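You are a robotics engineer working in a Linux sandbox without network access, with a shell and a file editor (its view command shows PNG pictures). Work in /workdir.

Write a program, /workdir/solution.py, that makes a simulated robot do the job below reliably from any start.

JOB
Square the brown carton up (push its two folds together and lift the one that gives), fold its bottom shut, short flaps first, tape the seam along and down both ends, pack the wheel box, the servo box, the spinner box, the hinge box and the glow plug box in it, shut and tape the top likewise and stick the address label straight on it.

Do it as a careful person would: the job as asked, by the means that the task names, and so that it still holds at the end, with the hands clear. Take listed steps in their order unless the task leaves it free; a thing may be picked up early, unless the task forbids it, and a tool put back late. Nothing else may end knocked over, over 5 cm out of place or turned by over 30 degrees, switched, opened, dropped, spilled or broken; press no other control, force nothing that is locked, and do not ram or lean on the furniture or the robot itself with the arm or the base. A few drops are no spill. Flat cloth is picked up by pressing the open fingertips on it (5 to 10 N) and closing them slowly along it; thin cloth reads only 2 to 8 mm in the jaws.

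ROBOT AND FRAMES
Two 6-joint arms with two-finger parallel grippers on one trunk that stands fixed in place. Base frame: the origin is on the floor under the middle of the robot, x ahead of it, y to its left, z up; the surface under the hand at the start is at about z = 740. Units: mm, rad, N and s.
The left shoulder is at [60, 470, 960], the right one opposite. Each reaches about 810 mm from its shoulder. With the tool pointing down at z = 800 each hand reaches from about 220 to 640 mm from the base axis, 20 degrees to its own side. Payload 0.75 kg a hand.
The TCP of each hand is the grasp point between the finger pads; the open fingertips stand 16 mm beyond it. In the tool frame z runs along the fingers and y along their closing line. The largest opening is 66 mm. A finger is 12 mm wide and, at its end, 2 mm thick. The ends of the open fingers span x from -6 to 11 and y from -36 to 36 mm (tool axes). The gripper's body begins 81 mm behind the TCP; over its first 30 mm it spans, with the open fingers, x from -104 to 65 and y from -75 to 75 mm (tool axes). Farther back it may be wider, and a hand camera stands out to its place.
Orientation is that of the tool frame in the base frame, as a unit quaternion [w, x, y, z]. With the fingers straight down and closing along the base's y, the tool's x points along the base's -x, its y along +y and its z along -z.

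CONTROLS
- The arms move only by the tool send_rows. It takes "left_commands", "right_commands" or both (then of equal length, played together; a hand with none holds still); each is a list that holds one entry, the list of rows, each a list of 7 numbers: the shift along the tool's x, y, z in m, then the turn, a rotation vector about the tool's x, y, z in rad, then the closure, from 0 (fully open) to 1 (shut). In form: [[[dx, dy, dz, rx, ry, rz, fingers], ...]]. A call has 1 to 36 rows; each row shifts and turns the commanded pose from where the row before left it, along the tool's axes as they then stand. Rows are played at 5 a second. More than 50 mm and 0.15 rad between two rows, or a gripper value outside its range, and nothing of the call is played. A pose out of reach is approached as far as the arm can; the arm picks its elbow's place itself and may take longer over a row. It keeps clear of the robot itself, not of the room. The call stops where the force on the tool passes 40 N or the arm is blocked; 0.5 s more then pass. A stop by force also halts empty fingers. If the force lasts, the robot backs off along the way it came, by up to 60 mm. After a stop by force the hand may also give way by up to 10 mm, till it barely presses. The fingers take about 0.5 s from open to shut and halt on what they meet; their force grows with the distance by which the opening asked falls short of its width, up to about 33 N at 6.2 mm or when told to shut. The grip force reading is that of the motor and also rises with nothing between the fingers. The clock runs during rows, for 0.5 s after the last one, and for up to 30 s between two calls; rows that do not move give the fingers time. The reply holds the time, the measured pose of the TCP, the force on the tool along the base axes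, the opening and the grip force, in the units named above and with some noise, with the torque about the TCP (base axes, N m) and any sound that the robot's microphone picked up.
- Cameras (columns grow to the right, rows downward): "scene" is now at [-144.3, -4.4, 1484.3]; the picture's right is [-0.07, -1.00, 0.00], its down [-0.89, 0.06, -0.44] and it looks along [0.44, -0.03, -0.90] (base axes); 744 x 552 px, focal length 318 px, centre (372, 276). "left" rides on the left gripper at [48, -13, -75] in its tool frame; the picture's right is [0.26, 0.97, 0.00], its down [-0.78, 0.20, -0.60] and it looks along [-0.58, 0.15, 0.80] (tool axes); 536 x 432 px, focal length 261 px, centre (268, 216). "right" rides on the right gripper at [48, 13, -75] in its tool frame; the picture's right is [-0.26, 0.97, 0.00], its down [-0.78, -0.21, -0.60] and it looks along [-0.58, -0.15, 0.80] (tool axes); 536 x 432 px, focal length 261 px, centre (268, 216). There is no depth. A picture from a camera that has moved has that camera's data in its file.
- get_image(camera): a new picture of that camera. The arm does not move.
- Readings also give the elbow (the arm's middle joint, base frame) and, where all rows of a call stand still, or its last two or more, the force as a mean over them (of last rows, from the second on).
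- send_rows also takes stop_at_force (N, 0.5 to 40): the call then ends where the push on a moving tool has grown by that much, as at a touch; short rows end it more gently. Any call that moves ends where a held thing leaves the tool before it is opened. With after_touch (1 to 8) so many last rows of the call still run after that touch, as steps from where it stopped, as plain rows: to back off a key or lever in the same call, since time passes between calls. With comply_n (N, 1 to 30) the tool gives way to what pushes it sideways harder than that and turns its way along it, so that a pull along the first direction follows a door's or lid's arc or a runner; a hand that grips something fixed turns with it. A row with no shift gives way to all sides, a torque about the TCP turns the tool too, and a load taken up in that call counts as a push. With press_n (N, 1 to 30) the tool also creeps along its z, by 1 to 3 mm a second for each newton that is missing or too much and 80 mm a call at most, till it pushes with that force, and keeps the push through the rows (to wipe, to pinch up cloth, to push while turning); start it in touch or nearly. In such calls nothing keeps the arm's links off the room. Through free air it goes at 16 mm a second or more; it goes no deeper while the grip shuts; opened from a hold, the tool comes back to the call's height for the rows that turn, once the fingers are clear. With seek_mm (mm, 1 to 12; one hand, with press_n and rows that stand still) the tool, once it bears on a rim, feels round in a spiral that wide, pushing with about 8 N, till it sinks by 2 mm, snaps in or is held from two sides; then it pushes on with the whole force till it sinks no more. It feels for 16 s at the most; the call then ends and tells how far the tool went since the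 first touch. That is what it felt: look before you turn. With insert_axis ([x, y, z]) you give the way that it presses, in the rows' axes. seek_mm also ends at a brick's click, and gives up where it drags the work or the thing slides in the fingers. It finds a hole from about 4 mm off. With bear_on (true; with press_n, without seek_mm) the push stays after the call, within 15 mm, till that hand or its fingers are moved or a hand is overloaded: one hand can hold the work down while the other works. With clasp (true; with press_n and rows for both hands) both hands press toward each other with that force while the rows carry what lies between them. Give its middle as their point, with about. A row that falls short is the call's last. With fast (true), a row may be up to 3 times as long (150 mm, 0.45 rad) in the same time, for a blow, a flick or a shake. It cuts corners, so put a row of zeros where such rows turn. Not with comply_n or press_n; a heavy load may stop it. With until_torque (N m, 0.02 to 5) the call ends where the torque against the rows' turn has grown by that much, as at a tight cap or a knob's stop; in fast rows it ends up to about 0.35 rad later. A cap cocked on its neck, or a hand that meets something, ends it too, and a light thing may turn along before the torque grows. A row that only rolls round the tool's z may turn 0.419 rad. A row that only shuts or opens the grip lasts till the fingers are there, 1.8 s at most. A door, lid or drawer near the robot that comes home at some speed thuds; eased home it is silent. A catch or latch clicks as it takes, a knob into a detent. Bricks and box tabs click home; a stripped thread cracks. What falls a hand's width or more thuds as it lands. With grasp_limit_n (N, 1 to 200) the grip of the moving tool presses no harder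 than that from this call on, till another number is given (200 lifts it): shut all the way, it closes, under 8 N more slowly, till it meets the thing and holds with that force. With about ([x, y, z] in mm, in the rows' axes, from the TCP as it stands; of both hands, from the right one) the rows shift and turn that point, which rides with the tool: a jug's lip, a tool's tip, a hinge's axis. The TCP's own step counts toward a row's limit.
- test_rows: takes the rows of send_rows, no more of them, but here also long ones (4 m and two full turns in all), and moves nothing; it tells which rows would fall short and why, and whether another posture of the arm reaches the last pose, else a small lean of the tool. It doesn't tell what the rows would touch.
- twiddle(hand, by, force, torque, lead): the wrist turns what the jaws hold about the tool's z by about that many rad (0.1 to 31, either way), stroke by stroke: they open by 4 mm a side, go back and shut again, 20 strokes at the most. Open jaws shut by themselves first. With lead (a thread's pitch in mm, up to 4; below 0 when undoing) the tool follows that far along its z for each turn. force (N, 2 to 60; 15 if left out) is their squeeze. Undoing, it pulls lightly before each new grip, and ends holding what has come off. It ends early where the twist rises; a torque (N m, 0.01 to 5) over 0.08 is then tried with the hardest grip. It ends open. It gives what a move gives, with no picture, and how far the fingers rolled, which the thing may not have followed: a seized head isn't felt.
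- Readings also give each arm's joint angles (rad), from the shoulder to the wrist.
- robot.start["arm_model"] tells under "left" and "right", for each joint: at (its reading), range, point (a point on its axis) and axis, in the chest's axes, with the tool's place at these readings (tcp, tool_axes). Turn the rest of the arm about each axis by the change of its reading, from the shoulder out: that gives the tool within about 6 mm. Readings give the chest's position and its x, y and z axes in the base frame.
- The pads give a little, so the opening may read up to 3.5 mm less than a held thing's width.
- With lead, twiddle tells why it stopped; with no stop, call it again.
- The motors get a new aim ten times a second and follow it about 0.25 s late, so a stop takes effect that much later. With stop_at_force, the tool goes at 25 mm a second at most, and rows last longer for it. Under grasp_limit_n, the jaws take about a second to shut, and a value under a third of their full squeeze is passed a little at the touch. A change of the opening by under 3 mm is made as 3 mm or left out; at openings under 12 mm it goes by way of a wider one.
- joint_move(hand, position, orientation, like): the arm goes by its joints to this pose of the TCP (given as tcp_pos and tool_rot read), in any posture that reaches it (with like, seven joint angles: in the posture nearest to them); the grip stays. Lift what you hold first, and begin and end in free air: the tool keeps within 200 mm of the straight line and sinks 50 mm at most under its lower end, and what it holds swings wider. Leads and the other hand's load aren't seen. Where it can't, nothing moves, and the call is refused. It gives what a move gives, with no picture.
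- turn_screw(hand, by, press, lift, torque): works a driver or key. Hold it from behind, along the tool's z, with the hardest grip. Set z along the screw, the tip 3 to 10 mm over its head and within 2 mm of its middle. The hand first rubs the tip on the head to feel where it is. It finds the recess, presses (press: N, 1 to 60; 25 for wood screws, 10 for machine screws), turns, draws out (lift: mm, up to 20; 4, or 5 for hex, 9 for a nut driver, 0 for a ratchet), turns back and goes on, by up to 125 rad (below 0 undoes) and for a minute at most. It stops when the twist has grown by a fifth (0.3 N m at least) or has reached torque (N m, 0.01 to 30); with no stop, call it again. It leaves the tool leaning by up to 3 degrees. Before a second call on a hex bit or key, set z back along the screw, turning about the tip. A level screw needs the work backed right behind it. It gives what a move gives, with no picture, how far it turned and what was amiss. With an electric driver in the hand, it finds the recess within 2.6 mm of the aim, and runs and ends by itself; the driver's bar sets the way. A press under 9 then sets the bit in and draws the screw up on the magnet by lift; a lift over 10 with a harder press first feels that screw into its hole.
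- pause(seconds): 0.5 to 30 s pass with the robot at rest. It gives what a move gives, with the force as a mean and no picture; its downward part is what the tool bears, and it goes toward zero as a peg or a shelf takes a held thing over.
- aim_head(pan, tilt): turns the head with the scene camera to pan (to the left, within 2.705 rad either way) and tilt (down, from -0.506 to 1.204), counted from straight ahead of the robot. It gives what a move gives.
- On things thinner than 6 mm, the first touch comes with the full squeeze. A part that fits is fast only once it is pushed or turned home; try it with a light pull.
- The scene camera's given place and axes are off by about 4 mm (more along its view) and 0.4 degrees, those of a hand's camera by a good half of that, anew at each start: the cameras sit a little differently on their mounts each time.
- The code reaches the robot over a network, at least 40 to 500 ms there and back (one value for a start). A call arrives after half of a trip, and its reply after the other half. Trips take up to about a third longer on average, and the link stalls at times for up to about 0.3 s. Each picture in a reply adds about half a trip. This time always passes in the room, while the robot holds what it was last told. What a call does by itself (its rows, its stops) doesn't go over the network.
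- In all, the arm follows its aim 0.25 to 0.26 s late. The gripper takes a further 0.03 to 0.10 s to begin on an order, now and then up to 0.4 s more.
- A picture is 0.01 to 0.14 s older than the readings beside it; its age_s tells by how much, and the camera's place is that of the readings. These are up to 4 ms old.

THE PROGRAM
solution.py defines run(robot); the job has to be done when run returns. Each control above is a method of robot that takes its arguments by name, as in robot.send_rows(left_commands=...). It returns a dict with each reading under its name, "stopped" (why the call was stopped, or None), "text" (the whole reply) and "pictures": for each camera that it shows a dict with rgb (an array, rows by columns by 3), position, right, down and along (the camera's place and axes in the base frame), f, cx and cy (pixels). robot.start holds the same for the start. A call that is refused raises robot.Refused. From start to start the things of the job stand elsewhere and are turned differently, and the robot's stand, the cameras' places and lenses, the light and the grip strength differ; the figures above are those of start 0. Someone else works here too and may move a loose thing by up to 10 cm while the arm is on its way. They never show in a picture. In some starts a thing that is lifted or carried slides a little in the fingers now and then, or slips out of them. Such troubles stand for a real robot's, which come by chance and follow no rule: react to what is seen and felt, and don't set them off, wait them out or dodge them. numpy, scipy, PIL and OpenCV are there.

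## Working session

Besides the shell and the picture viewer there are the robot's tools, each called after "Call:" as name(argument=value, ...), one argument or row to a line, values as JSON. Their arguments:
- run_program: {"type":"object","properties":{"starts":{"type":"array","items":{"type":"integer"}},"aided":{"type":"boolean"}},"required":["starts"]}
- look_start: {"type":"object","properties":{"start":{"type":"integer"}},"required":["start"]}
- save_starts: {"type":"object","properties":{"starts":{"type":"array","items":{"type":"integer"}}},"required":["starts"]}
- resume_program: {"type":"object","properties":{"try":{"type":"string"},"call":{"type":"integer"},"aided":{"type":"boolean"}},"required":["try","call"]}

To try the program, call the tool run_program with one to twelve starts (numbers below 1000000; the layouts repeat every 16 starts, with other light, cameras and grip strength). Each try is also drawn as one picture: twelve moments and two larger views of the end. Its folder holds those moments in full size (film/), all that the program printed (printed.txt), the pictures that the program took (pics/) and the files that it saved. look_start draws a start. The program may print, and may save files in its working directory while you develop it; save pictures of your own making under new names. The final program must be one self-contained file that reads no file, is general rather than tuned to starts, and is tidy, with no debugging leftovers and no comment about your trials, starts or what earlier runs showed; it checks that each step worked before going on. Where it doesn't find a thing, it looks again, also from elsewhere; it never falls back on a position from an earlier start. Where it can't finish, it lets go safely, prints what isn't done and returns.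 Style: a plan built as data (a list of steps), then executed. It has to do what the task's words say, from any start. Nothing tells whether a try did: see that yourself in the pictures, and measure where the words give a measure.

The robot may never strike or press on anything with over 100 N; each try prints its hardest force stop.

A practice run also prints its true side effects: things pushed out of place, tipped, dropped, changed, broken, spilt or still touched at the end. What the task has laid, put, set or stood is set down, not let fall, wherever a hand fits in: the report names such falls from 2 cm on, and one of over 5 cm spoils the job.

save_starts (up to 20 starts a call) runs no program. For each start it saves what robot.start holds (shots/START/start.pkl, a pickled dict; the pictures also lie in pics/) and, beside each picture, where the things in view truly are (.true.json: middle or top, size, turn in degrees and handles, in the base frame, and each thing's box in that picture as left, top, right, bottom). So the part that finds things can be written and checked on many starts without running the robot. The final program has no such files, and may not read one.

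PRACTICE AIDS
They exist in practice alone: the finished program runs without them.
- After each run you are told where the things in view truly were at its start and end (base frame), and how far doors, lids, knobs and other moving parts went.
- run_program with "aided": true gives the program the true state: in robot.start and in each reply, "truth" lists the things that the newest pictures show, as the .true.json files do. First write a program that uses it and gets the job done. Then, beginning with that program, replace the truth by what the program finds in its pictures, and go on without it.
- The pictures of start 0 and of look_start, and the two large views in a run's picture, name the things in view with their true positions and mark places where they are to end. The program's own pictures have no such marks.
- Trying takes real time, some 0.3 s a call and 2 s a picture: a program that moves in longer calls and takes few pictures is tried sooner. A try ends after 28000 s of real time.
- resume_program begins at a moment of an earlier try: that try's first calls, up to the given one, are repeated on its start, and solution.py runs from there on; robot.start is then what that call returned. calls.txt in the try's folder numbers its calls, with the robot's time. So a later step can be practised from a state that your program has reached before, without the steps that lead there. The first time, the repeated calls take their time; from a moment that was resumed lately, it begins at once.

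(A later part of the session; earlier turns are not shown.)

```bash
cd /workdir && cat src/40_cell.py src/60_tape.py
```

```text
# ---------------------------------------------------------------- the robot with what it knows of the bench

HEAD_PAN, HEAD_TILT = -0.1, 0.9

# From where (x, y, z) a hand's camera looks at which point (x, y) of the mat, y toward the arm's own side, and
# the camera's roll in degrees. They differ so that every joint's zero shows.
OUTLOOKS = [(-110, 150, 290, 30, 50, -160), (-180, 330, 310, -90, 200, -140), (-40, 340, 230, -90, 90, -70),
            (-170, 190, 240, -10, 80, -50), (-130, 190, 280, -40, 190, 50), (-110, 120, 300, -50, 30, 80),
            (-170, 350, 270, 10, 200, 70), (-30, 380, 280, 10, 30, 120)]


class Cell(Body):
    """Looks for the things of the job and remembers where they are."""

    def __init__(self, robot):
        super().__init__(robot)
        self.mounts = {arm: View(robot.start['pictures'][arm.side], arm).mount for arm in self.arms}
        self.head_errors = np.zeros(6)
        self.greys = {}
        self.doubtful = self.mat = self.carton = self.gun = self.gun_place = self.label = self.label_on_top = None
        self.boxes = {}  # those on the bench: frame and size as they lie
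        self.attempt = 0  # how often the present step has failed

    @property
    def taping_place(self):
        """Where the right arm can run the gun over the carton, clear of the leaflet and of the bench's front edge."""
        return vec(np.clip(380, self.mat[0, 3] - 85, self.mat[0, 3] - 20), -92, rad(140))

    @property
    def packing_place(self):
        """Where the left arm can reach all over the carton's floor."""
        x, shoulder = np.clip(355, self.mat[0, 3] - 85, self.mat[0, 3] - 20), self.left.shoulder
        return vec(x, shoulder[1] - np.sqrt(540 ** 2 - (x - shoulder[0]) ** 2), rad(67))

    def leaflet(self, thickness):
        return block((0, -210, 0), (thickness, 210, 320), self.mat @ pose((LEAFLET_FOOT, 20, 0), rot_y(0.42)))

    def surroundings(self):
        known = super().surroundings()
        if self.mat is not None:
            known['leaflet'] = self.leaflet(80)
            known['wall'] = block((275, -1500, 0), (600, 1500, 1500), self.mat)
            known['side table'] = block((-400, -1400, 0), (300, -660, 110), self.mat)
        if self.carton:
            known['carton'] = self.carton.bounds
        if self.gun is not None and self.right.held != 'tape gun':
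            known['gun handle'] = block((-58, -12, -GUN_HEIGHT), (80, 12, 18), self.gun)
            known['gun head'] = block((76, -46, -GUN_HEIGHT), (250, 82, 27), self.gun)
        if self.label is not None:
            known['feeder'] = block(FEEDER[0, 0], FEEDER[0, -1], self.label)
            known['label'] = block(-LABEL_HALF - Z, LABEL_HALF + Z, self.label)
        for name, (frame, lie) in self.boxes.items():
            if name != self.left.held:
                known[name] = block(lie * (-0.5, -0.5, 0), lie * (0.5, 0.5, 1), frame)
        return known

    def look(self, arm=None):
        """A view from an arm's camera, or from the head."""
        camera, self.trail = arm.side if arm else 'scene', []
        picture = self.call('get_image', camera=camera)['pictures'][camera]
        centres, radii = zip(*(each.balls(each.joints) for each in self.arms))
        view = View(picture, arm, (np.vstack(centres), np.concatenate(radii)))
        if self.mat is not None:
            view.screens = (STAND, self.leaflet(20))
        if not arm:
            view.pose = view.placed(self.head_errors)
            view.doubtful = view.doubtful if self.doubtful is None else self.doubtful
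        return view.balance(self.greys[camera]) if camera in self.greys else view

    def camera_at(self, arm, eye, target, roll):
        """The tool pose from which the hand's camera looks at a target."""
        return pose(eye, tool_axes(target - eye, y=heading(roll))) @ inverse(self.mounts[arm])

    def park(self, *arms):
        """Takes empty hands up and to the sides, out of the head's view of the bench."""
        spots = {arm: [pose((330, -arm.sign * 420, 1080), tool_axes(-Z, x=x)) for x in (-X, arm.sign * Y, X)]
                 for arm in arms or self.arms if not arm.held and gap(arm.goal, pose((330, -arm.sign * 420, 1080)))[0] > 5}
        self.visit(spots)

    def hands_are_clear(self):
        return all(not arm.held and min(self.gaps(arm, arm.joints[None], None, self.obstacles(), ()).values()) > 30
                   for arm in self.arms)

    def find(self, name, finder, arm, near):
        """What a finder makes of the head's view; failing that, with the hands out of the way; failing that, of an
        arm's views from several sides of a point."""
        def views():
            yield self.look()
            self.park()
            yield self.look()
            toward = yaw_of(arm.shoulder - near)
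            for turn in (0, 0.8, -0.8):
                eye = near + 130 * heading(toward + turn) + 300 * Z
                if not arm.held and self.visit({arm: [self.camera_at(arm, eye, near, toward + turn + roll)
                                                      for roll in (PI, 2, -2, 0)]}, {arm: FULL_OPENING}):
                    yield self.look(arm)

        for view in views():
            found = finder(view)
            if found is not None:
                return found
        raise Trouble(f'the {name} is not to be seen')

    def see_carton(self, *others):
        """Finds the carton, which is about as it is taken to be, or in one of some other states."""
        self.carton = self.find('carton', lambda view: find_carton(view, (self.carton, *others)),
                                self.right, self.carton.base[:3, 3])
        return self.carton

    def carton_stays(self):
        """Whether the carton is still where it was last seen; if not, it is found again."""
        seen = self.carton.fitted(self.look())
        distance, angle = gap(seen.frame, self.carton.frame)
        if seen.support > 0.55 and distance < 7 and angle < 0.07:
            return True
        self.park()
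        self.see_carton()
        return False

    def box_in(self, view, name, region):
        if self.carton:
            view.doubtful = np.maximum(view.doubtful, view.covered_by(self.carton.shape, 3))
        return find_box(view, name, region, self.mat)

    def see_box(self, name, view=None):
        region = self.mat @ pose((60, 200, 0)), (260, 420)
        self.boxes[name] = (view and self.box_in(view, name, region)) or self.find(
            name, lambda seen: self.box_in(seen, name, region), self.left, apply(self.mat, (0, 380, 0)))

    def see_gun(self):
        def anywhere(view):
            found = (find_gun(view, (self.mat @ pose((60, y, 0)), (230, 170))) for y in (-440, -600, -250, -60))
            return next((frame for frame in found if frame is not None), None)

        self.gun = self.find('tape gun', anywhere, self.right, apply(self.mat, (90, -440, 0)))

    def see_label(self):
        region = self.mat @ pose((120, -320, 0)), (170, 100)
        self.label = self.find('label', lambda view: find_label(view, region), self.right, region[0][:3, 3])

    def approach(self, action, stays=None, **details):
        """Swings to the start of the best ways and looks whether the thing to be handled (the carton, unless another
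        look is given) stays where it was. Plans anew if not. Returns the ways, with their runs brought up to date."""
        for _ in range(3):
            ways, self.trail = self.choose(action, **details), []
            self.swing(ways, dict.fromkeys(ways, action.width))
            if (stays or self.carton_stays)():
                ways = {arm: way._replace(run=action.make(self, arm, **way.option)) for arm, way in ways.items()}
                if all(arm.ways(way.run) for arm, way in ways.items()):
                    return ways
        raise Trouble(f'the {action.touched[0]} keeps turning up elsewhere')


def survey(cell):
    """Finds the mat and the flat carton, and calibrates the cameras and arms by them."""
    for arm in cell.arms:
        cell.anchor(arm)
    cell.call('aim_head', pan=HEAD_PAN, tilt=HEAD_TILT)
    cell.park()
    scene = cell.look()
    cell.greys['scene'] = bench_grey([scene])
    cell.mat = find_mat(scene.balance(cell.greys['scene']))
    cell.carton = Carton('lying', plan_of(cell.mat), FLAT)
    if cell.carton.sought(scene).support < 0.5:
        raise Trouble('the flat carton is not to be seen')
    cell.carton = cell.carton.sought(scene)
    views = []
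    for x, y, z, to_x, to_y, roll in OUTLOOKS:
        x = max(x, 235 - cell.mat[0, 3])  # nearer than that, a hand would meet its own shoulder
        spots = {arm: [cell.camera_at(arm, apply(cell.mat, (x, -arm.sign * y, z)),
                                      apply(cell.mat, (to_x, -arm.sign * to_y, 0)), -arm.sign * rad(roll))]
                 for arm in cell.arms}
        views += [cell.look(arm) for arm in cell.visit(spots)]
    for arm in cell.arms:
        cell.greys[arm.side] = bench_grey([view for view in views if view.arm is arm])
    views = [scene] + [view.balance(cell.greys[view.arm.side]) for view in views]
    cell.mat, errors, agreeing = calibrate(views, cell.mat, cell.carton.plan)
    if agreeing['scene'] < 80 or min(agreeing[arm.side] for arm in cell.arms) < 400:
        raise Trouble('the cameras do not agree on the mat')
    cell.head_errors = errors['scene']
    for arm in cell.arms:
        arm.errors = errors[arm.side]
    cell.park()


def find_things(cell):
    """Finds the things of the job, and notes what else looks like card to the head."""
    scene = cell.look()
    cell.see_carton()
    for name in BOXES:
        cell.see_box(name, scene)
    cell.see_gun()
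    cell.gun_place = cell.gun
    cell.see_label()
    drawings = (cardlike(scene) > 0.3) & (scene.covered_by(cell.carton.shape, 4) == 0)
    drawings &= scene.covered_by(apply(cell.leaflet(20)[0], SIGNS * cell.leaflet(20)[1])[None]) > 0
    cell.doubtful = np.float32(cv2.dilate(np.uint8(drawings), np.ones((7, 7), np.uint8)))
# ---------------------------------------------------------------- taping

GUN_BALLS = np.array([(-45, 0, 0, 20), (-15, 0, 0, 20), (15, 0, 0, 20), (50, 0, 0, 24), (131, 27, 0, 58),
                      (180, 0, 0, 36), (210, -18, 0, 32), (235, -30, 0, 28)], float)

# The roller's way in the carton's frame: along the seam, height, and the gun's forward lean in degrees.
# It lies inside the carton by as much as the soft arm needs to press the tape on.
TO_THE_FIRST_END = [(-160, 20, 0), (-140, 4, 0), (-134, 11, 0)]
ONTO_THE_TOP = [(-102, 66, 0), (-104, 76, 0), (-104, 76, 0), (-100, 51, 0), (-90, 51, 5), (-75, 51, 10), (-50, 51, 15)]
ALONG_THE_SEAM = [(0, 51, 20), (50, 51, 25), (90, 52, 30), (108, 54, 35), (130, 64, 45), (144, 76, 60), (141, 68, 70)]
TO_THE_SECOND_END = [(136, 45, 76), (128, 45, 76)]
CUTTING = [(112, 11, 55), (122, 11, 40), (135, 11, 32), (165, 11, 32), (190, 26, 20)]
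RETURNING = [(170, 135, 20), (-160, 135, 0)]
SKETCH = (TO_THE_FIRST_END[1:2] + ONTO_THE_TOP[::6] + ALONG_THE_SEAM[3:4] + TO_THE_SECOND_END[:1] + [(100, 18, 76)]
          + CUTTING[2:] + RETURNING)
DRIFTS = (8, 15, 0)  # guesses at how far the leaning gun's weight bends the roller aside, unseen by the motors

# Where the tape has to show.
SEAM_SPOTS = grid(range(-95, 96, 19), [0], LONG_HINGE + CARD)
END_SPOTS = np.array([(LENGTH / 2 + CARD, 0, LONG_HINGE - depth) for depth in (9, 18, 27, 36)])


def gun_at(frame, along, height, lean):
    return frame @ tool_at(vec(along, 0, height), np.column_stack([-Z, -X, Y]) @ rot_z(rad(lean)), ROLLER)


def gun_ready(carton):
    """Where the gun hangs nose down beside the carton."""
    return gun_at(carton.base, -160, 215, 0)


def strip(carton, keys, drift=0):
    """The gun's poses along part of a strip. Low down it leans less, to keep the hand above the robot's stand."""
    return [gun_at(carton.frame @ pose(-drift * np.sin(rad(lean)) * Y), along, height,
                   min(lean, np.interp(carton.frame[2, 3] + height - BENCH, (40, 98), (64, 76))))
            for along, height, lean in keys]


def raising(cell, roll, swivel):
    """The gun's poses as it is tipped up on its nose, so that it does not twist in the fingers, and then lifted.
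    A little roll and swivel at the outset lead the wrist past its limits."""
    end, yaw, nose = gun_ready(cell.carton), yaw_of(cell.gun[:3, 0]), apply(cell.gun, NOSE)
    poses = [tool_at(nose - 54 * share * heading(yaw),
                     rot_z(yaw + share * rad(swivel)) @ rot_y(share * PI / 4) @ rot_x(rad(roll) * (1 - share ** 2)), NOSE)
             for share in np.linspace(0, 1, 4)]
    yaw += rad(swivel)
    first, last, turn = apply(poses[-1], HELD_AT), apply(end, HELD_AT), (yaw_of(end[:3, 2]) - yaw) % (2 * PI)
    too_far = cell.right.outward(cell.gun) * max(0, norm((cell.gun[:3, 3] - cell.right.shoulder)[:2]) - 350)
    for share, dip, rise, drawn_in in ((0, 53, 0.3, 0.6), (0.15, 58, 0.6, 1), (0.3, 65, 0.9, 1), (0.45, 70, 1, 0.7),
                                       (0.6, 75, 1, 0.4), (0.8, 85, 1, 0.2), (1, 90, 1, 0)):
        place = first + (last - first) * (share ** 1.5, share ** 1.5, rise) - drawn_in * too_far
        poses.append(tool_at(place, rot_z(yaw + share * turn) @ rot_y(rad(dip)), HELD_AT))
    return poses


def gun_grasp(tilt):
    return tool_at(HELD_AT - 19 * Z, tool_axes((np.sin(rad(tilt)), 0, -np.cos(rad(tilt))), y=-Y), 17 * Z)


@motion('right', 50, ('gun handle', 'gun head', 'carton'), tilt=(30, 37, 23), roll=(0, 5, 9), swivel=(10, 30))
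def work_with_the_gun(cell, _, tilt, roll, swivel):
    """From where the hand looks at the gun, where it grasps it, how it lifts it, and a sketch of the taping."""
    run = [gun @ gun_grasp(tilt) for gun in raising(cell, roll, swivel) + strip(cell.carton, SKETCH)]
    return [shifted(run[0], cell.gun[:3, :3] @ by) for by in ((-50, -15, 125), (-5, -roll, 60))] + run


def take_gun(cell):
    arm = cell.right

    def gun_stays():
        before = cell.gun
        cell.gun = find_gun(cell.look(arm), (before @ pose(ROLL_MIDDLE), (120, 120)))
        if cell.gun is None:
            cell.gun = before
            cell.see_gun()
        distance, angle = gap(before, cell.gun)
        return distance < 20 and angle < 0.15

    if arm.held:
        cell.put_back(arm)
    cell.see_gun()
    way = cell.approach(work_with_the_gun, gun_stays)[arm]
    cell.move({arm: way.run[1]})
    cell.settle(arm)
    cell.move({arm: way.run[2]}, speed=90, dwell=1)
    cell.pinch('handle', {arm: 22}, 5)
    home = cell.supposing(gun=cell.gun_place).weigh(
        work_with_the_gun._replace(options=choices(tilt=[way.option['tilt']], roll=(0, 5, 9), swivel=(10, 30))))[1]
    arm.hold('tape gun', gun_grasp(way.option['tilt']), GUN_BALLS, (home[arm] if home else way).run[12:0:-1])
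    cell.move({arm: way.run[3:13]}, speed=[100] * 3 + [150] * 7)
    cell.make_sure_of(arm)


def holds_gun(cell):
    """Whether the head sees the gun in the hand, sitting so that it can be worked; notes how it sits there."""
    arm = cell.right
    if not arm.held:
        return False
    view = cell.look()
    view.balls, view.doubtful = [part[:-len(GUN_BALLS)] for part in view.balls], np.zeros_like(view.doubtful)
    gun = find_held_gun(view, arm.at @ inverse(arm.grasp))
    log('   gun', gun is not None and (apply(arm.grasp @ inverse(arm.at) @ gun, ROLLER) - ROLLER, deg(turn_of(arm.grasp @ inverse(arm.at) @ gun))))
    if gun is None:
        return False
    grasp = inverse(gun) @ arm.at
    way_back = [p @ inverse(arm.grasp) @ grasp for p in arm.way_back]
    arm.grasp, arm.way_back = grasp, way_back if arm.ways(way_back) else arm.way_back
    return bool(arm.ways([gun @ grasp for gun in strip(cell.carton, SKETCH)]))


@motion('left', FULL_OPENING, tilt=(50, 42, 34), facing=(1, -1))
def hold_on_both_flaps(cell, _, tilt, facing):
    axes = tool_axes(-Z - np.tan(rad(tilt)) * X, y=facing * Y)
    return [cell.carton.frame @ tool_at(vec(55, 0, z), axes, TIP - 8.5 * facing * X) for z in (112, 87, 26)]


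@motion('left', 0, lean=(0.6, 0.9, 1.2))
def hold_beside_the_seam(cell, _, lean):
    axes = tool_axes((-lean, 1, -1), x=Y)
    return [cell.carton.frame @ tool_at(vec(30, -56, z), axes, TIP - 8.5 * X) for z in (100, 34)]


def tape_seam(cell):
    """The left hand holds the flaps shut while the gun runs up one end, along the seam and down the other end.
    The fingers let the gun twist at little more than the force that the tape needs. So on each end the roller presses
    in by small steps until the tape is heard to take, and keeps pressing further in as it rolls."""
    (left, right), sag = cell.arms, np.zeros(3)

    def roll(keys, speed=35):
        guns = strip(cell.carton, keys, DRIFTS[cell.attempt])
        cell.move({right: [shifted(gun, -sag) @ right.grasp for gun in guns]}, speed)

    def press_on(steps, height, lean):
        girth = right.width
        for along in steps:
            roll([(along, height, lean)])
            if 'rip' in cell.heard or right.width > girth + 0.7:
                break
        return along

    if cell.attempt and not holds_gun(cell):
        take_gun(cell)
        if not holds_gun(cell):
            raise Trouble('the tape gun does not sit well in the hand')
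    holding = cell.approach(hold_on_both_flaps)
    cell.settle(left)
    cell.move(legs(holding, 1), speed=50)
    cell.carton = with_flaps(cell.carton, LONG, 90)
    view = cell.look()
    log('   shut', [(deg(c.flaps[LONG]).round(), round(c.support, 2)) for c in (with_flaps(cell.carton, k, 45).fitted(view) for k in ([], [0], [2]))])
    cell.move({right: gun_ready(cell.carton) @ right.grasp})
    roll(TO_THE_FIRST_END[:1], 120)
    cell.settle(right)
    roll(TO_THE_FIRST_END[1:], 70)
    roll([(press_on(range(-112, -79, 4), 11, 0) + 10, 52, 0)] + ONTO_THE_TOP)
    cell.move({left: shifted(left.goal, vec(0, 20, 60))})
    holding = cell.choose(hold_beside_the_seam)
    cell.swing(holding, {left: 0})
    cell.move(legs(holding, 1), speed=50)
    roll(ALONG_THE_SEAM, 45)
    seam = cell.carton.frame[:3, 0]
    sag = apply(right.at @ inverse(right.grasp), ROLLER) - apply(right.goal @ inverse(right.grasp), ROLLER)
    sag -= seam * (sag @ seam)
    roll(TO_THE_SECOND_END, 20)
    roll([(press_on(range(120, 87, -4), 45, 76) - 10, 11, 76)] + CUTTING, [35] * 4 + [60] * 2)
    cell.move(legs(holding, 0, 1))
    cell.park(left)
    sag = np.zeros(3)
    roll(RETURNING, 150)
    cell.move({right: gun_ready(cell.carton) @ right.grasp})
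    cell.make_sure_of(right)


def shows_tape(view, carton, spots):
    """Whether tape shows, by its redder colour, at those of some spots on the carton that are in view."""
    on, beside = (np.mean([view.at(apply(carton.frame, spots + y * Y), view.redness) for y in offsets], 0)
                  for offsets in ((-12, -7, 7, 12), (-54, -44, 44, 54)))
    seen = view.sees(apply(carton.frame, spots))
    log('   tape', (on / beside * 100 * seen).astype(int))
    return seen.any() and (on > 1.2 * beside)[seen].all()


def is_taped(cell):
    """Whether the head sees tape all along the seam and down the end that faces it."""
    return shows_tape(carton=cell.see_carton(), view=cell.look(), spots=np.vstack([SEAM_SPOTS, END_SPOTS]))


def hidden_end_is_taped(cell):
    arm, frame = cell.right, cell.carton.frame
    spots = END_SPOTS * (-1, 1, 1)
    target, eyes = apply(frame, spots[1]), apply(frame, [(-250, 70, 130), (-230, 100, 160), (-215, 130, 200)])
    if not cell.visit({arm: [cell.camera_at(arm, eye, target, yaw_of(target - eye) + roll)
                             for eye in eyes for roll in (0, 0.6, -0.6)]}, {arm: FULL_OPENING}):
        raise Trouble("no way is found to look at the carton's hidden end")
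    return shows_tape(cell.look(arm), cell.carton, spots)


def mend_tape(cell):
    """Tapes once more, if a first look has found the hidden end bare."""
    if cell.attempt:
        tape_seam(cell)
        return_gun(cell)


def return_gun(cell):
    if not cell.right.held and not gun_is_back(cell):
        take_gun(cell)
    if cell.right.held:
        holds_gun(cell)
        cell.put_back(cell.right)
    cell.park(cell.right)


def gun_is_back(cell):
    if cell.right.held:
        return False
    cell.see_gun()
    distance, angle = gap(cell.gun_place, cell.gun)
    return distance < 35 and angle < rad(20)
```

```bash
cd /workdir && cat src/70_boxes.py src/80_label.py src/90_plan.py; cat dev/x4.py dev/x17.py; cat tools/build.py
```

```text
# ---------------------------------------------------------------- the boxes

# Where each box goes: along the seam, and on which side of it. The tall ones stay clear of the short flaps' sweep.
SLOTS = {'wheel box': (64, 1), 'servo box': (3, 1), 'spinner box': (8, -1), 'hinge box': (-62, 1),
         'glow plug box': (-62, -1)}


def across(lie, quarter):
    return lie[1 - quarter % 2]


def greatest_roll(lie, quarter):
    """How far the hand may lean along its closing line, with the higher finger still well down beside the box."""
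    return min(rad(14), (lie[2] - 14) / (across(lie, quarter) + 10))


def box_grasp(lie, quarter=0, pitch=17, skew=0, side=0):
    """The tool's pose in a box's frame: turned by some quarters, pitched about the closing line, askew, and rolled
    to one side."""
    roll = side * greatest_roll(lie, quarter)
    height = max(lie[2] - 20, 2.5 + 8.5 * np.sin(rad(pitch)) + (across(lie, quarter) / 2 + 10) * abs(roll))
    ahead = 10 if lie[0] > 80 else (lie[2] - height) / 2 * np.tan(rad(pitch - 17))
    axes = rot_z(rad(skew)) @ rot_x(roll) @ tool_axes((-np.sin(rad(pitch)), 0, -np.cos(rad(pitch))), x=X)
    return pose(axes=rot_z(quarter * PI / 2)) @ tool_at(vec(-ahead, 0, height), axes, TIP)


@motion('left', 60, quarter=(0, 2))
def grasp_of_a_box(cell, _, name, **grasp):
    """From where the hand looks at a box, where it grasps it, and the box lifted over its neighbours."""
    frame, lie = cell.boxes[name]
    if across(lie, grasp['quarter']) + 0.45 * abs(grasp.get('skew', 0)) > 59:
        return []
    at = frame @ box_grasp(lie, **grasp)
    return [shifted(at, -85 * at[:3, 2]), shifted(at, -40 * at[:3, 2]), at, shifted(at, 50 * Z)]


@motion('left', 60, quarter=(0, 2, 1, 3), pitch=(17, 30, 40, 48), skew=(0, 16, -16, 28, -28), side=(0, 1, -1))
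def carrying_aside(cell, arm, name, spot, quarter, pitch, skew, side):
    lie = cell.boxes[name][1]
    run = grasp_of_a_box.make(cell, arm, name, quarter=quarter, pitch=pitch, skew=skew, side=side)
    down = spot @ shifted(box_grasp(lie, quarter, pitch), abs(side) * 2 * Z)
    return run and run + [shifted(down, 50 * Z), down, shifted(down, -70 * down[:3, 2])]


def over_the_slot(carton, name):
    along, side = SLOTS[name]
    return carton.base @ pose((0.3 * along, 15, 222), tool_axes(-Z, x=-side * Y))


@motion('left', 50, ('carton', 'bench'))
def lowering_into_the_carton(cell, _, name, lie):
    """Near the carton's ends the box goes down aslant, so that the hand passes the short flaps."""
    along, side = SLOTS[name]
    base, lean = cell.carton.base, np.sign(along) * rad(15) * (abs(along) > 30)
    slot = base @ pose((along, side * (21 if lie[0] > 80 else 35), 7 if lean else 5), rot_z(-side * PI / 2))
    slot = turned(slot, -lean * base[:3, 1], apply(base, (along - np.sign(along) * lie[1] / 2, 0, 7)))
    down = slot @ box_grasp(lie)
    up = Z - np.tan(lean) * base[:3, 0]
    return [over_the_slot(cell.carton, name), shifted(down, 85 * up), shifted(down, 40 * up), down]


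def at_box(cell, action, name):
    """A motion as it applies to one box."""
    return action._replace(width=cell.boxes[name][1][1] + 16, touched=(name,))


def can_be_taken(cell, name, frame, options=grasp_of_a_box.options):
    """Whether a box that lies there can be taken beside the open carton, with reach to spare: as packing needs it,
    or by other grasps."""
    packing = Carton('upright', cell.packing_place, flaps=rad([-50, 0, -50, 0]))
    supposed = cell.supposing(boxes={**cell.boxes, name: (frame, cell.boxes[name][1])},
                              carton=cell.carton if cell.carton.stance == 'upright' else packing)
    cost, ways = supposed.weigh(at_box(cell, grasp_of_a_box, name)._replace(options=options), name=name)
    return cost < 13 and bool(cell.left.ways([shifted(p, 16 * cell.left.outward(p)) for p in ways[cell.left].run]))


def pick_box(cell, action, name):
    """Grasps a box in the best way of a motion that begins with its grasp. Returns that way."""
    arm = cell.left

    def box_stays():
        before, lie = cell.boxes[name]
        found = cell.box_in(cell.look(arm), name, (before, (130, 130)))
        if found and np.array_equal(found[1], lie):
            cell.boxes[name] = found
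        else:
            cell.see_box(name)
        frame, now = cell.boxes[name]
        turn = wrap(plan_of(frame)[2] - plan_of(before)[2], PI)
        cell.boxes[name] = on_bench(*frame[:2, 3], plan_of(before)[2] + turn), now
        return norm(frame[:2, 3] - before[:2, 3]) < 14 and abs(turn) < 0.2 and np.array_equal(now, lie)

    way = cell.approach(at_box(cell, action, name), box_stays, name=name)[arm]
    width = across(cell.boxes[name][1], way.option['quarter'])
    cell.move({arm: way.run[1]}, widths={arm: width + 20 + abs(way.option.get('skew', 0)) / 4})
    cell.settle(arm)
    cell.move({arm: way.run[2]}, speed=60, dwell=1)
    cell.pinch(name, {arm: width - 2}, 5)
    frame, lie = cell.boxes[name]
    arm.hold(name, inverse(frame) @ way.run[2], [(0, 0, lie[2] / 2, norm(lie[:2]) / 2)],
             [shifted(way.run[3], 70 * Z - 20 * arm.outward(frame)), way.run[3], way.run[2], way.run[0]])
    return way


def set_down(cell):
    """Opens the left hand's fingers a little. Returns whether its box was still between them."""
    arm = cell.left
    held = arm.width > arm.girth - 6
    cell.grip({arm: arm.girth + 9})
    arm.hold(None)
    return held


def room_needed(cell, carton):
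    """Balls (centres, radii) that cover where the carton will stand, and where the left hand goes to square it up."""
    taping, packing = on_bench(*cell.taping_place), on_bench(*cell.packing_place)
    centres = np.vstack([apply(taping, [(0, 0, 20)]), apply(packing, grid((-55, 0, 55), (-20, 20), 20))])
    radii = vec(160, *[105] * 6)
    if carton.stance == 'lying':
        track = cell.supposing(boxes={}, carton=carton).choose(push_on_the_folds)[cell.left].track
        hand, sizes = cell.left.balls(track, 0)
        edge = apply(carton.base, grid(np.linspace(-110, 110, 9), [(LENGTH + WIDTH) / 2 - 15], 10))
        centres, radii = np.vstack([centres, edge, *hand]), np.r_[radii, [28] * 9, np.tile(sizes + 8, len(hand))]
    return centres, radii


def keeps_out(lie, frame, room):
    return (box_distance(*block(lie * (-0.5, -0.5, 0), lie * (0.5, 0.5, 1), frame), room[0]) > room[1]).all()


def may_stay(cell, name, room):
    frame, lie = cell.boxes[name]
    return keeps_out(lie, frame, room) and can_be_taken(cell, name, frame, carrying_aside.options)


def free_spots(cell, name, room, count=5):
    """The nearest frames to which a box can be moved; if none is left from which it can be packed, then others."""
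    (frame, lie), shoulder = cell.boxes[name], cell.left.shoulder
    places = apply(cell.mat, grid(np.arange(FRONT_EDGE + 45, 160, 22), np.arange(LEFT_EDGE - 45, 200, -22), 10))
    reach = norm((places - shoulder)[:, :2], axis=1)
    gaps = np.min([box_distance(*box, places) for box in cell.obstacles('bench', name).values()], axis=0)
    usable = (reach > 230) & (reach < 600) & (gaps > lie[1] / 2 + 30) & (gaps > lie[0] / 2 + 12)
    effort = norm(places - frame[:3, 3], axis=1) + 3 * np.maximum(0, lie[0] / 2 + 40 - gaps) + 5 * np.maximum(0, reach - 530)
    turn = plan_of(frame)[2] - yaw_of(frame[:3, 3] - shoulder)
    free = [on_bench(*place[:2], turn + yaw_of(place - shoulder)) for place in places[usable][effort[usable].argsort()]]
    free, spots = [spot for spot in free if keeps_out(lie, shifted(spot, -12 * Y), room)], []
    for action in (grasp_of_a_box, carrying_aside):
        for spot in free:
            if (len(spots) < count and all(gap(spot, other)[0] > 40 for other in spots)
                    and can_be_taken(cell, name, shifted(spot, -12 * Y), action.options)):
                spots.append(spot)
        if spots:
            break
    return spots


def move_aside(cell, name, room):
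    arm = cell.left
    way = pick_box(cell, carrying_aside._replace(shared=choices(spot=free_spots(cell, name, room))), name)
    cell.move({arm: way.run[3]}, speed=100)
    cell.make_sure_of(arm)
    cell.move({arm: way.run[4:6]}, speed=[150, 60], dwell=1)
    if arm.at[2, 3] > arm.goal[2, 3] + 9:
        raise Mishap(f'something lies where the {name} was to go')
    held = set_down(cell)
    cell.move({arm: way.run[6]})
    if not held:
        raise Trouble(f'the {name} has slipped out of the fingers')
    cell.boxes[name] = way.option['spot'], cell.boxes[name][1]


def make_room(cell):
    """Moves aside the boxes that are in the way of the carton or would be out of reach behind it, and the flat carton
    if a hand has no room beside it."""
    nudge = needed_nudge(cell)
    room = room_needed(cell, nudged(cell.carton, **nudge) if nudge else cell.carton)
    for name in sorted(cell.boxes, key=lambda name: cell.boxes[name][0][1, 3]):
        if not may_stay(cell, name, room):
            move_aside(cell, name, room)
    if nudge:
        nudge_carton(cell, nudge)


def has_room(cell):
    cell.park()
    view = cell.look()
    for name in cell.boxes:
        cell.see_box(name, view)
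    if needed_nudge(cell):
        return False
    centres, radii = room_needed(cell, cell.carton)
    return all(may_stay(cell, name, (centres, radii - 8)) for name in cell.boxes)


def pack(cell, name):
    arm = cell.left
    cell.park(cell.right)
    if not arm.held:
        if not can_be_taken(cell, name, cell.boxes[name][0]):
            move_aside(cell, name, room_needed(cell, cell.carton))
        pick_box(cell, grasp_of_a_box, name)
        cell.move({arm: arm.way_back[1::-1]})
        cell.make_sure_of(arm)
    cell.see_carton()
    way = cell.approach(lowering_into_the_carton, name=name, lie=cell.boxes[name][1])[arm]
    cell.make_sure_of(arm)
    cell.move({arm: way.run[1:]}, speed=[150, 120, 50], dwell=1)
    if set_down(cell):
        del cell.boxes[name]
    cell.move({arm: way.run[2::-1]})


def is_packed(cell, name):
    """Whether the fingers have set the box down in the carton, or the hand's camera sees it there.
    If not, it is found again on the bench."""
    arm = cell.left
    if name in cell.boxes and not arm.held:
        looking = cell.visit({arm: [over_the_slot(cell.carton, name)]}, {arm: FULL_OPENING})
        if looking and lies_inside(cell.look(arm), name, cell.carton):
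            del cell.boxes[name]
        else:
            cell.see_box(name)
    return name not in cell.boxes
# ---------------------------------------------------------------- the label

PINCHED_AT = vec(-40, 0, 0)  # in the label's frame
# The fingertips' way from there, ahead and up. The label droops, so the hand draws back as it lays it down.
PEELING = [(-42, 12), (0, 3), (-12, 6), (-25, 30), (-25, 110)]
LAYING = [(16, 80), (16, 52), (9, 40), (4, 25), (0, 8)]
LEAVING = [(0, 12), (-32, 13), (-70, 40), (-70, 90)]
DABS = (47, 28, 9, -9, -28, -47)


def label_place(carton, side):
    """Where the label goes: on one long flap, along the seam."""
    return carton.frame @ pose((0, 34 * side, LONG_HINGE + CARD))


def label_route(frame, grasp, keys):
    return [frame @ shifted(grasp, (ahead, 0, up)) for ahead, up in keys]


def label_grasp(facing, tilt, swerve, **_):
    return tool_at(PINCHED_AT, rot_y(rad(tilt)) @ tool_axes(heading(rad(swerve)), y=facing * Z), TIP)


@motion('right', 24, ('label', 'carton'), side=(1, -1), facing=(1, -1), tilt=(20, 28, 36), swerve=(0, -15, 15, 30))
def work_with_the_label(cell, _, **option):
    """The hand pinches the label's free end, peels it off its feeder, lays it on the carton and draws away."""
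    peeling = label_route(cell.label, label_grasp(**option), PEELING)
    laying = label_route(label_place(cell.carton, option['side']), label_grasp(**option), LAYING + LEAVING)
    return peeling + [blend(peeling[-1], laying[0], k / 4) for k in (1, 2, 3)] + laying


def take_label(cell):
    arm = cell.right

    def label_stays():
        before, seen = cell.label, find_label(cell.look(), (cell.label, (110, 110)))
        cell.label = before if seen is None else seen
        return gap(before, cell.label)[0] < 12

    cell.park()
    cell.see_carton()
    cell.see_label()
    way = cell.approach(work_with_the_label, label_stays)[arm]
    cell.settle(arm)
    cell.move({arm: way.run[1]}, speed=60, dwell=1)
    cell.grip({arm: 0})
    cell.move({arm: way.run[2:9]}, speed=[30, 50, 100] + [150] * 4)
    arm.hold('label', label_grasp(**way.option), np.c_[grid((-30, 0, 30), (-20, 20), -20), [20] * 6], way.run[4::-1])


def drooping(x, y, yaw, *bends):
    """The white part of a label that hangs from the fingers as three stiff strips, having slid in them a little."""
    frame, strips = pose(PINCHED_AT, rot_y(bends[0])) @ pose((x, y, 0), rot_z(yaw)) @ pose(-17 * X), []
    for length, bend in zip((38, 38, 23.5), (0, *bends[1:])):
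        frame = frame @ pose(axes=rot_y(bend))
        strips.append(apply(frame, cuboid((0, -38, 0), (length, 38, 0))))
        frame = frame @ pose(38 * X)
    return np.array(strips)


def holds_label(cell):
    """Whether the head sees the label in the fingers; notes how it sits there."""
    arm = cell.right
    if not arm.held:
        return False
    view, frame, tilt = cell.look(), arm.at @ inverse(arm.grasp), np.arccos(abs(arm.grasp[2, 1]))
    (x, y, yaw, *_), support = fit([(view, whitish(view))], lambda values: apply(frame, drooping(*values)),
                                   (0, 0, 0, tilt, 0.25, 0.1), (5, 8, 0.15, 0.02, 0.1, 0.1), (12, 8, 4, 3))
    log('   held', x, y, deg(yaw), support)
    if support < 0.4:
        arm.hold(None)
        return False
    arm.grasp = turned(shifted(arm.grasp, (-x, -y, 0)), -yaw * Z, PINCHED_AT)
    return True


@motion('right', 0, side=(1, -1))
def laying_of_the_label(cell, arm, side):
    return label_route(label_place(cell.carton, side), arm.grasp, LAYING + LEAVING)


@motion('left', 44, ('carton', 'other arm'), tilt=(42, 34, 50), facing=(1, -1))
def pressing_on(cell, _, side, tilt, facing):
    """Dabs all along the label; rubbing would drag the carton."""
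    axes = tool_axes(-Z - np.tan(rad(tilt)) * X, y=facing * Y)
    keys = [(95, 80), (60, 35)] + [(x, z) for x in DABS for z in (14, -11, -11, -11, 14)] + [(-40, 70)]
    return [label_place(cell.carton, side) @ tool_at(vec(x, 0, z), axes, TIP - 8.5 * facing * X) for x, z in keys]


def stick_label(cell):
    """The right hand lays the label down and lets go once the left one presses on it."""
    left, right = cell.arms
    if not right.held:
        raise Trouble('no hand holds the label')
    laying = cell.approach(laying_of_the_label)[right]
    pressing = cell.choose(pressing_on, side=laying.option['side'])
    cell.swing(pressing, {left: pressing_on.width})
    cell.settle(right)
    cell.move({right: laying.run[1:len(LAYING)]}, speed=40)
    cell.move(legs(pressing, 1, 15), speed=70)
    cell.move({right: laying.run[len(LAYING):]}, speed=[20, 30, 100, 100], widths={right: 8})
    right.hold(None)
    cell.label_on_top = label_place(cell.carton, laying.option['side'])
    cell.move(legs(pressing, 15), speed=70)


def label_is_on(cell):
    """Whether the label lies flat, straight and wholly on the carton's top."""
    if cell.label_on_top is None:
        return False
    cell.park()
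    top, view = cell.see_carton().frame @ pose((LONG_HINGE + CARD) * Z), cell.look()
    (x, y, yaw), support = fit([(view, whitish(view))], lambda p: apply(top @ pose((*p[:2], 0), rot_z(p[2])), LABEL_WHITE),
                               plan_of(inverse(top) @ cell.label_on_top), (15, 15, 0.1), (12, 8, 4, 3))
    log('   on', x, y, deg(yaw), support)
    return support > 0.7 and abs(yaw) < rad(6) and abs(x) < LENGTH / 2 - LABEL_HALF[0] and abs(y) < 44
# ---------------------------------------------------------------- the plan

Step = namedtuple('Step', 'name act check details needed', defaults=[(), True])
TRIES = 3


def closing(end, deepest, hold):
    return [Step(f'fold the short {end} flaps', fold_short_flaps, short_flaps_are_in, (deepest, hold)),
            Step(f'fold the long {end} flaps', fold_long_flaps, long_flaps_are_in),
            Step(f'take the tape gun for the {end}', take_gun, holds_gun),
            Step(f'tape the {end}', tape_seam, is_taped),
            Step(f'put the tape gun back after the {end}', return_gun, gun_is_back, needed=False),
            Step(f"make sure of the {end} tape's hidden end", mend_tape, hidden_end_is_taped)]


PLAN = [Step('survey the bench', survey, lambda cell: cell.head_errors.any()),
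        Step('find the things', find_things, lambda cell: cell.doubtful is not None),
        Step('make room for the carton', make_room, has_room),
        Step('square the carton up', square_up, is_squared),
        Step('stand it bottom up', stand_up, is_stood_up),
        *closing('bottom', 172, 6),
        Step('turn the carton over', turn_over, is_upright),
        Step('spread its long flaps', spread_long_flaps, long_flaps_are_out),
        *(Step(f'pack the {name}', pack, is_packed, (name,)) for name in SLOTS),
        Step('bring the carton back for taping', bring_to_taping, is_at_taping),
        *closing('top', 155, 20),
        Step('take the label', take_label, holds_label),
        Step('stick it on', stick_label, label_is_on),
        Step('take the hands clear', Cell.park, Cell.hands_are_clear)]


def carry_out(cell, step):
    """Does a step and checks it, a few times if need be. Returns what was amiss in the end, or None."""
    for cell.attempt in range(TRIES):
        amiss = 'it has not worked'
        try:
            try:
                step.act(cell, *step.details)
            except Trouble as trouble:
                amiss = str(trouble)
                if isinstance(trouble, Mishap):
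                    cell.retrace()
                elif isinstance(trouble, Slip):
                    cell.withdraw()
            if step.check(cell, *step.details):
                return None
        except Trouble as trouble:
            amiss = str(trouble)
    return amiss


def let_go(cell):
    """Puts back what the hands hold and takes them clear, as far as that can be done."""
    for arm in cell.arms:
        try:
            if arm.held:
                cell.put_back(arm)
            cell.park(arm)
        except Trouble as trouble:
            print(f'The {arm.side} hand could not be taken clear: {trouble}.')


def run(robot):
    cell = Cell(robot)
    for number, step in enumerate(PLAN):
        amiss = carry_out(cell, step)
        if amiss:
            let_go(cell)
            print(f'Could not {step.name}: {amiss}.')
        if amiss and (step.needed or any(arm.held for arm in cell.arms)):
            print('Not done:', '; '.join(step.name for step in PLAN[number:]))
            return
def peek(cell,arm,eye,target):
    eye,target=apply(cell.carton.frame,eye),apply(cell.carton.frame,target); az=yaw_of(target-eye)
    try:
        if cell.visit({arm:[cell.camera_at(arm,eye,target,az+r) for r in(0,PI,.5,-.5,2.5,-2.5,1.5,-1.5)]},{arm:66}): cell.look(arm)
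        else: log('no peek',eye)
        cell.park(arm)
    except Trouble: pass
def experiment(cell,number):
    if not steps(cell,number,LAST) or LAST<99: return
    peek(cell,cell.left,(290,-20,110),(110,0,10)); peek(cell,cell.right,(-260,70,130),(-110,0,10))
_mv=Body.move
def _m(self,routes,speed=150,widths=None,dwell=0):
    n=max(len(r) if isinstance(r,list) else 1 for r in routes.values())
    if len(routes)<2 or n<12 or np.size(speed)<2: return _mv(self,routes,speed,widths,dwell)
    for i in range(n): _mv(self,{a:r[i] for a,r in routes.items()},speed[i])
Body.move=_m
def experiment(cell,number): steps(cell,number,4)
# build.py [last=N] [exp=dev/x.py] [runs/X/state_NN.pkl] -> solution.py = src + harness (+ experiment, + embedded state)
# build.py final -> solution.py = src/*.py
import os,json,sys,glob,base64,zlib,ast,pickletools
s='\n\n'.join(open(f).read() for f in sorted(glob.glob('/workdir/src/*.py')))
A=sys.argv[1:]; opt=dict(a.split('=') for a in A if '=' in a); st=[a for a in A if a.endswith('.pkl')]
if 'final' not in A:
    s+=open('/workdir/dev/harness.py').read()+(open(opt['exp']).read() if 'exp' in opt else '')+'\nLAST=%s\n'%opt.get('last',99)
    blobs=[]
    for f in st:   # several states: the one whose camera matches robot.start is used
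        raw=open(f,'rb').read(); d=os.path.dirname(f); n=next(a for o,a,p in pickletools.genops(raw) if o.name.startswith('BININT'))
        key={c:json.load(open(g[0]))['f'] for c in('scene','left','right') for g in [glob.glob(f'/workdir/runs/*_{d.split("_")[-1]}/pics/000_{c}.json')] if g}
        blobs.append((key,base64.b64encode(zlib.compress(raw)).decode())); print(os.path.basename(d),'call',n)
    s+='STATE=%r\n'%blobs
ast.parse(s); open(opt.get('out','/workdir/solution.py'),'w').write(s)
```

```bash
cd /workdir && cat tools/sq; tools/sq 93 95 | cut -c1-220 | head -70; cat dev/harness.py
```

```text
#!/usr/bin/env python3
import sys,glob,re
for run in sys.argv[1:]:
  for d in sorted(glob.glob(f'/workdir/runs/{int(run):03d}_start*')):
    t=open(d+'/out.txt').read()
    if '== 3 ' not in t: continue
    t=t.split('== 3 ')[1].split('== 4 ')[0]
    for part in t.split('CHECK FAILED'):
        M=[[list(map(float,re.findall(r'-?\d+\.?\d*',h))) for h in re.split(r' r\[',l.split('l[')[1])] for l in part.split('\n') if l.startswith('    m') and ' l[' in l and ' r[' in l]
        k=[i for i,m in enumerate(M) if m[0][2]<760 and m[1][2]<775]
        if not k or 'push_on' not in part: continue
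        f=lambda m,j:'e%4.0f%5.1f F%4d%4d'%(m[j][4],m[j][5],m[j][8],m[j][9])
        a,b,c=M[k[0]],M[k[min(1,len(k)-1)]],M[k[-1]]; n=M[k[-1]+1] if len(M)>k[-1]+1 else c
        print(d[-2:],'x%d y%4d'%tuple(a[0][:2]),'|',f(a,0)[5:],'| dz%2d'%(b[0][2]-a[0][2]),f(b,0),'|',len(k)-1,f(c,0),'| R',f(c,1),'|',f(n,0),'STOP' if 'TROUBLE' in part else '',(re.findall(r'corner (\d+)',part) or [''])[-1])
65 x373 y  78 |   7.1 F  10  14 | dz 8 e   4 -0.6 F  15   8 | 3 e   8 -0.6 F  23  15 | R e -13 -2.3 F -17   8 | e   2 -4.1 F   3  -3  87
66 x404 y 119 |   6.5 F  12  16 | dz 7 e   5 -0.6 F  11   6 | 3 e  12 -0.6 F  24  14 | R e -14 -1.8 F -19  10 | e   2 -6.4 F   3  -4  88
68 x433 y 146 |   3.9 F   9  12 | dz 5 e   6 -0.9 F  11   8 | 5 e  15 -0.9 F  22  13 | R e -17 -1.4 F -18   7 | e   2 -4.8 F   7  -1  88
71 x399 y 166 |   5.7 F   8  15 | dz 6 e   6 -0.7 F  11   9 | 4 e  13 -0.5 F  22  14 | R e -14 -0.7 F -20  11 | e   2 -5.7 F   3  -5  81
72 x327 y 252 |   5.5 F   8  18 | dz 6 e   6  1.8 F  13  10 | 2 e  10  1.6 F  22  16 | R e -10 -1.5 F -20  12 | e   4 -1.1 F   4  -5  88
73 x369 y 177 |   5.8 F  11  20 | dz 6 e   6 -0.8 F  14  10 | 2 e   9 -1.0 F  21  16 | R e -10 -1.5 F -19  10 | e   3 -6.8 F   5  -5  88
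74 x479 y  89 |   7.0 F  12  13 | dz 8 e   5 -0.7 F  12   6 | 5 e  14 -0.8 F  22  11 | R e -19 -2.6 F -16   5 | e   3 -5.5 F   8   0  88
75 x402 y 117 |   6.5 F  12  21 | dz 7 e   5 -0.6 F  14   9 | 4 e  12 -0.7 F  24  14 | R e -14 -1.4 F -20  12 | e   2 -4.9 F   2  -5  85
76 x481 y 129 |   2.4 F   6   8 | dz 4 e   8 -1.5 F  10   6 | 7 e  22 -1.3 F  24  12 | R e -20 -1.4 F -22   9 | e   3 -8.1 F   7   0  86
77 x397 y 118 |   7.1 F  -3   1 | dz 0 e  -0  7.1 F  -3   1 | 0 e  -0  7.1 F  -3   1 | R e   0  9.9 F   0   0 | e   0 -3.7 F   1  -5 STOP 2
77 x397 y 118 |   6.4 F  10  16 | dz 7 e   6 -0.5 F  13   6 | 4 e  14 -0.6 F  25  14 | R e -17 -1.4 F -22   7 | e   4 -6.7 F   6  -5  91
78 x417 y 235 |   4.4 F  11  19 | dz 5 e   4 -0.7 F   8   5 | 5 e  13 -0.5 F  22  16 | R e -21 -6.1 F -19   4 | e 166-167.8 F   1   3 STOP 2
78 x418 y 232 |   4.2 F  10  19 | dz 5 e   5 -0.4 F   9   7 | 6 e  16 -0.5 F  25  17 | R e -25 -3.3 F -20   6 | e   2 -5.4 F   2  -5  86
78 x417 y 235 |   4.4 F  12  19 | dz11 e  -1 -0.7 F   0   2 | 5 e  11 -0.8 F  20  14 | R e -18 -2.4 F -17   6 | e  11 -8.5 F   7  -6 STOP 3
78 x419 y 234 |   4.2 F   9  17 | dz11 e   1 -1.1 F   1   3 | 5 e  16 -0.5 F  22  14 | R e -20 -3.8 F -17   6 | e   4 -4.7 F   1  -8  87

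# ================= development harness =================
import pickle, builtins, base64, traceback, zlib, time, sys, types
np.set_printoptions(precision=1, suppress=True, linewidth=200)
def log(*a):
    with open('out.txt','a') as f: builtins.print(*a,file=f)
def register():
    m=sys.modules.setdefault('sol',types.ModuleType('sol'))
    for k,v in list(globals().items()):
        if isinstance(v,type) and v.__module__ in('<run_path>','__main__','sol'): v.__module__='sol'; setattr(m,k,v)
class Spy:
    def __init__(s,robot): s.r=robot; s.start=robot.start; s.Refused=robot.Refused; s.n=0; s.truth={}; s.k=0; s.t=0; s.step=''; s.last=robot.start
    def __getattr__(s,name):
        f=getattr(s.r,name)
        def g(**kw):
            r=f(**kw)
            if name!='test_rows': s.n+=1
            if 't' in r: s.t=r['t']; s.last=r
            if name=='get_image': s.truth={t['name']:t for t in r.get('truth',[])}; s.pic=r['pictures'][kw['camera']]
            extra=[l for l in r['text'].split('\n') if not l.startswith(('t:','left_','right_','left joints','right joints','chest','head','stops so','taken'))]
            if extra and name!='test_rows': log('     TEXT',s.n,[e[:200] for e in extra])
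            return r
        return g
VERB=[1]
_play=Body.play
def _p(self,tracks,widths=None):
    goals={a:a.true(t[-1]) for a,t in tracks.items()}
    try: _play(self,tracks,widths)
    finally:
      if VERB[0]: log(f'    m {self.robot.n:3d} {self.robot.t:4.0f}s',*[f"{a.side[0]}{g[:3,3].round().astype(int)} e{a.at[:3,3]-g[:3,3]} {deg(gap(a.at,g)[1]):.1f} F{vec(*self.robot.last[a.side+'_ft_force']).round().astype(int)} w{a.width} g{self.robot.last[a.side+'_grasp_force']:.0f}" for a,g in goals.items()])
Body.play=_p
_choose=Body.choose
def _c(self,action,**details):
    ways=_choose(self,action,**details); width,obstacles,make=action.width,self.obstacles(*action.touched),action.make
    for a,w in ways.items():
        g=self.gaps(a,w.track,width,obstacles,ways[self.other(a)].track if len(ways)>1 else [self.other(a).aim])
        log('   way',make.__name__,a.side[0],{k:(plan_of(v).round() if np.ndim(v)==2 else v) for k,v in w.option.items()},'cost %.1f'%w.cost,'slack %.2f q5 %.2f q3 %.2f'%(a.slack(w.track),np.abs(w.track[:,4]).min(),w.track[:,2].min()),{k:round(v) for k,v in g.items() if v<12 and k!='bench'})
    return ways
Body.choose=_c
def truth_line(T):
    s=' '.join(''.join(w[0] for w in n.split()[2:])+'='+str(int(t['now'])) for n,t in sorted(T.items()) if 'now' in t and 'brown' in n)
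    for n in('brown carton','brown carton inside'):
        if n in T: s+=f" {n[-3:]}{T[n].get('centre') or T[n].get('top')} {T[n]['yaw']} {T[n].get('tilt')}"
    return s
_look=Cell.look
def _l(self,arm=None):
    v=_look(self,arm); r=self.robot; r.k+=1; p=r.pic; cam=arm.side if arm else 'scene'
    if hasattr(r,'r') and r.step!='survey the bench' or not arm:
        f=f'v{r.k:03d}{cam[0]}'; cv2.imwrite(f+'.png',p['rgb'][:,:,::-1],[cv2.IMWRITE_PNG_COMPRESSION,1])
        pickle.dump(dict(pose=v.pose,f=p['f'],cx=p['cx'],cy=p['cy'],balls=v.balls,screens=v.screens,grey=self.greys.get(cam),truth=r.truth,step=r.step,call=r.n,mat=self.mat,at=[a.at for a in self.arms],grasp=[a.grasp for a in self.arms],
            carton=self.carton and (self.carton.stance,self.carton.plan,self.carton.corner,self.carton.flaps)),open(f+'.pkl','wb'))
        log('    look',f,r.n,truth_line(r.truth) if not arm else '')
    return v
Cell.look=_l
_see=Cell.see_carton
def _s(self,*o):
    c=_see(self,*o); log('   carton',c.stance,c.plan[:2].round(),'az %.0f corner %.0f'%(deg(c.plan[2]),deg(c.corner)),deg(c.flaps).round(),'sup %.2f'%c.support); return c
Cell.see_carton=_s
_init=Trouble.__init__
def _t(self,*a): log('  TROUBLE',*a); _init(self,*a)
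Trouble.__init__=_t
def save(cell,name,number=0):
    r=cell.robot; cell.robot=None; register()
    d=cell.doubtful; cell.doubtful=None if d is None else d.astype('u1')
    pickle.dump((r.n,number,r.k,cell),open(f'state_{name}.pkl','wb')); cell.robot=r; cell.doubtful=d
def begin(robot):
    if not STATE: return Cell(robot),0
    register(); S=robot.start; states=[pickle.loads(zlib.decompress(base64.b64decode(e[1]))) for e in STATE]
    def off(i):
        if 'right_tcp_pos' in S: return sum(norm(a.read_pose[:3,3]-S[a.side+'_tcp_pos']) for a in states[i][3].arms)
        return sum(abs(STATE[i][0].get(c,0)-p['f']) for c,p in (S.get('pictures') or {}).items())
    robot.n,number,robot.k,cell=states[min(range(len(states)),key=off)]; cell.robot=robot
    if cell.doubtful is not None: cell.doubtful=np.float32(cell.doubtful)
    for k,v in dict(trail=[],attempt=0,label_on_top=None,gun_place=cell.gun).items(): cell.__dict__.setdefault(k,v)
    for a in cell.arms:
        if not hasattr(a,'grasp'): a.hold(None)
        a.__dict__.setdefault('force',np.zeros(3))
    return cell,number
def steps(cell,first,last=99):
    for number,step in list(enumerate(PLAN))[first:last]:
        r=cell.robot; r.step=step.name; log(f'== {number} {step.name} (call {r.n}, {r.t:.0f}s, cpu {time.process_time():.0f})')
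        def check(*a,step=step):
            ok=step.check(*a)
            if not ok: log('  CHECK FAILED',step.name)
            return ok
        amiss=carry_out(cell,step._replace(check=check))
        if amiss: log('GAVE UP',step.name,amiss); let_go(cell)
        if amiss and step.needed: return False
        save(cell,f'{number+1:02d}',number+1)
    log('END',cell.robot.n,'%.0fs'%cell.robot.t); return True
def experiment(cell,number): steps(cell,number,LAST)
def run(robot):
    try: experiment(*begin(Spy(robot)))
    except Exception: log(traceback.format_exc())
_cal=calibrate
def calibrate(*a):
    r=_cal(*a); log('   agreeing',r[2],'head',r[1]['scene'][:3],deg(r[1]['scene'][3:])); return r
```

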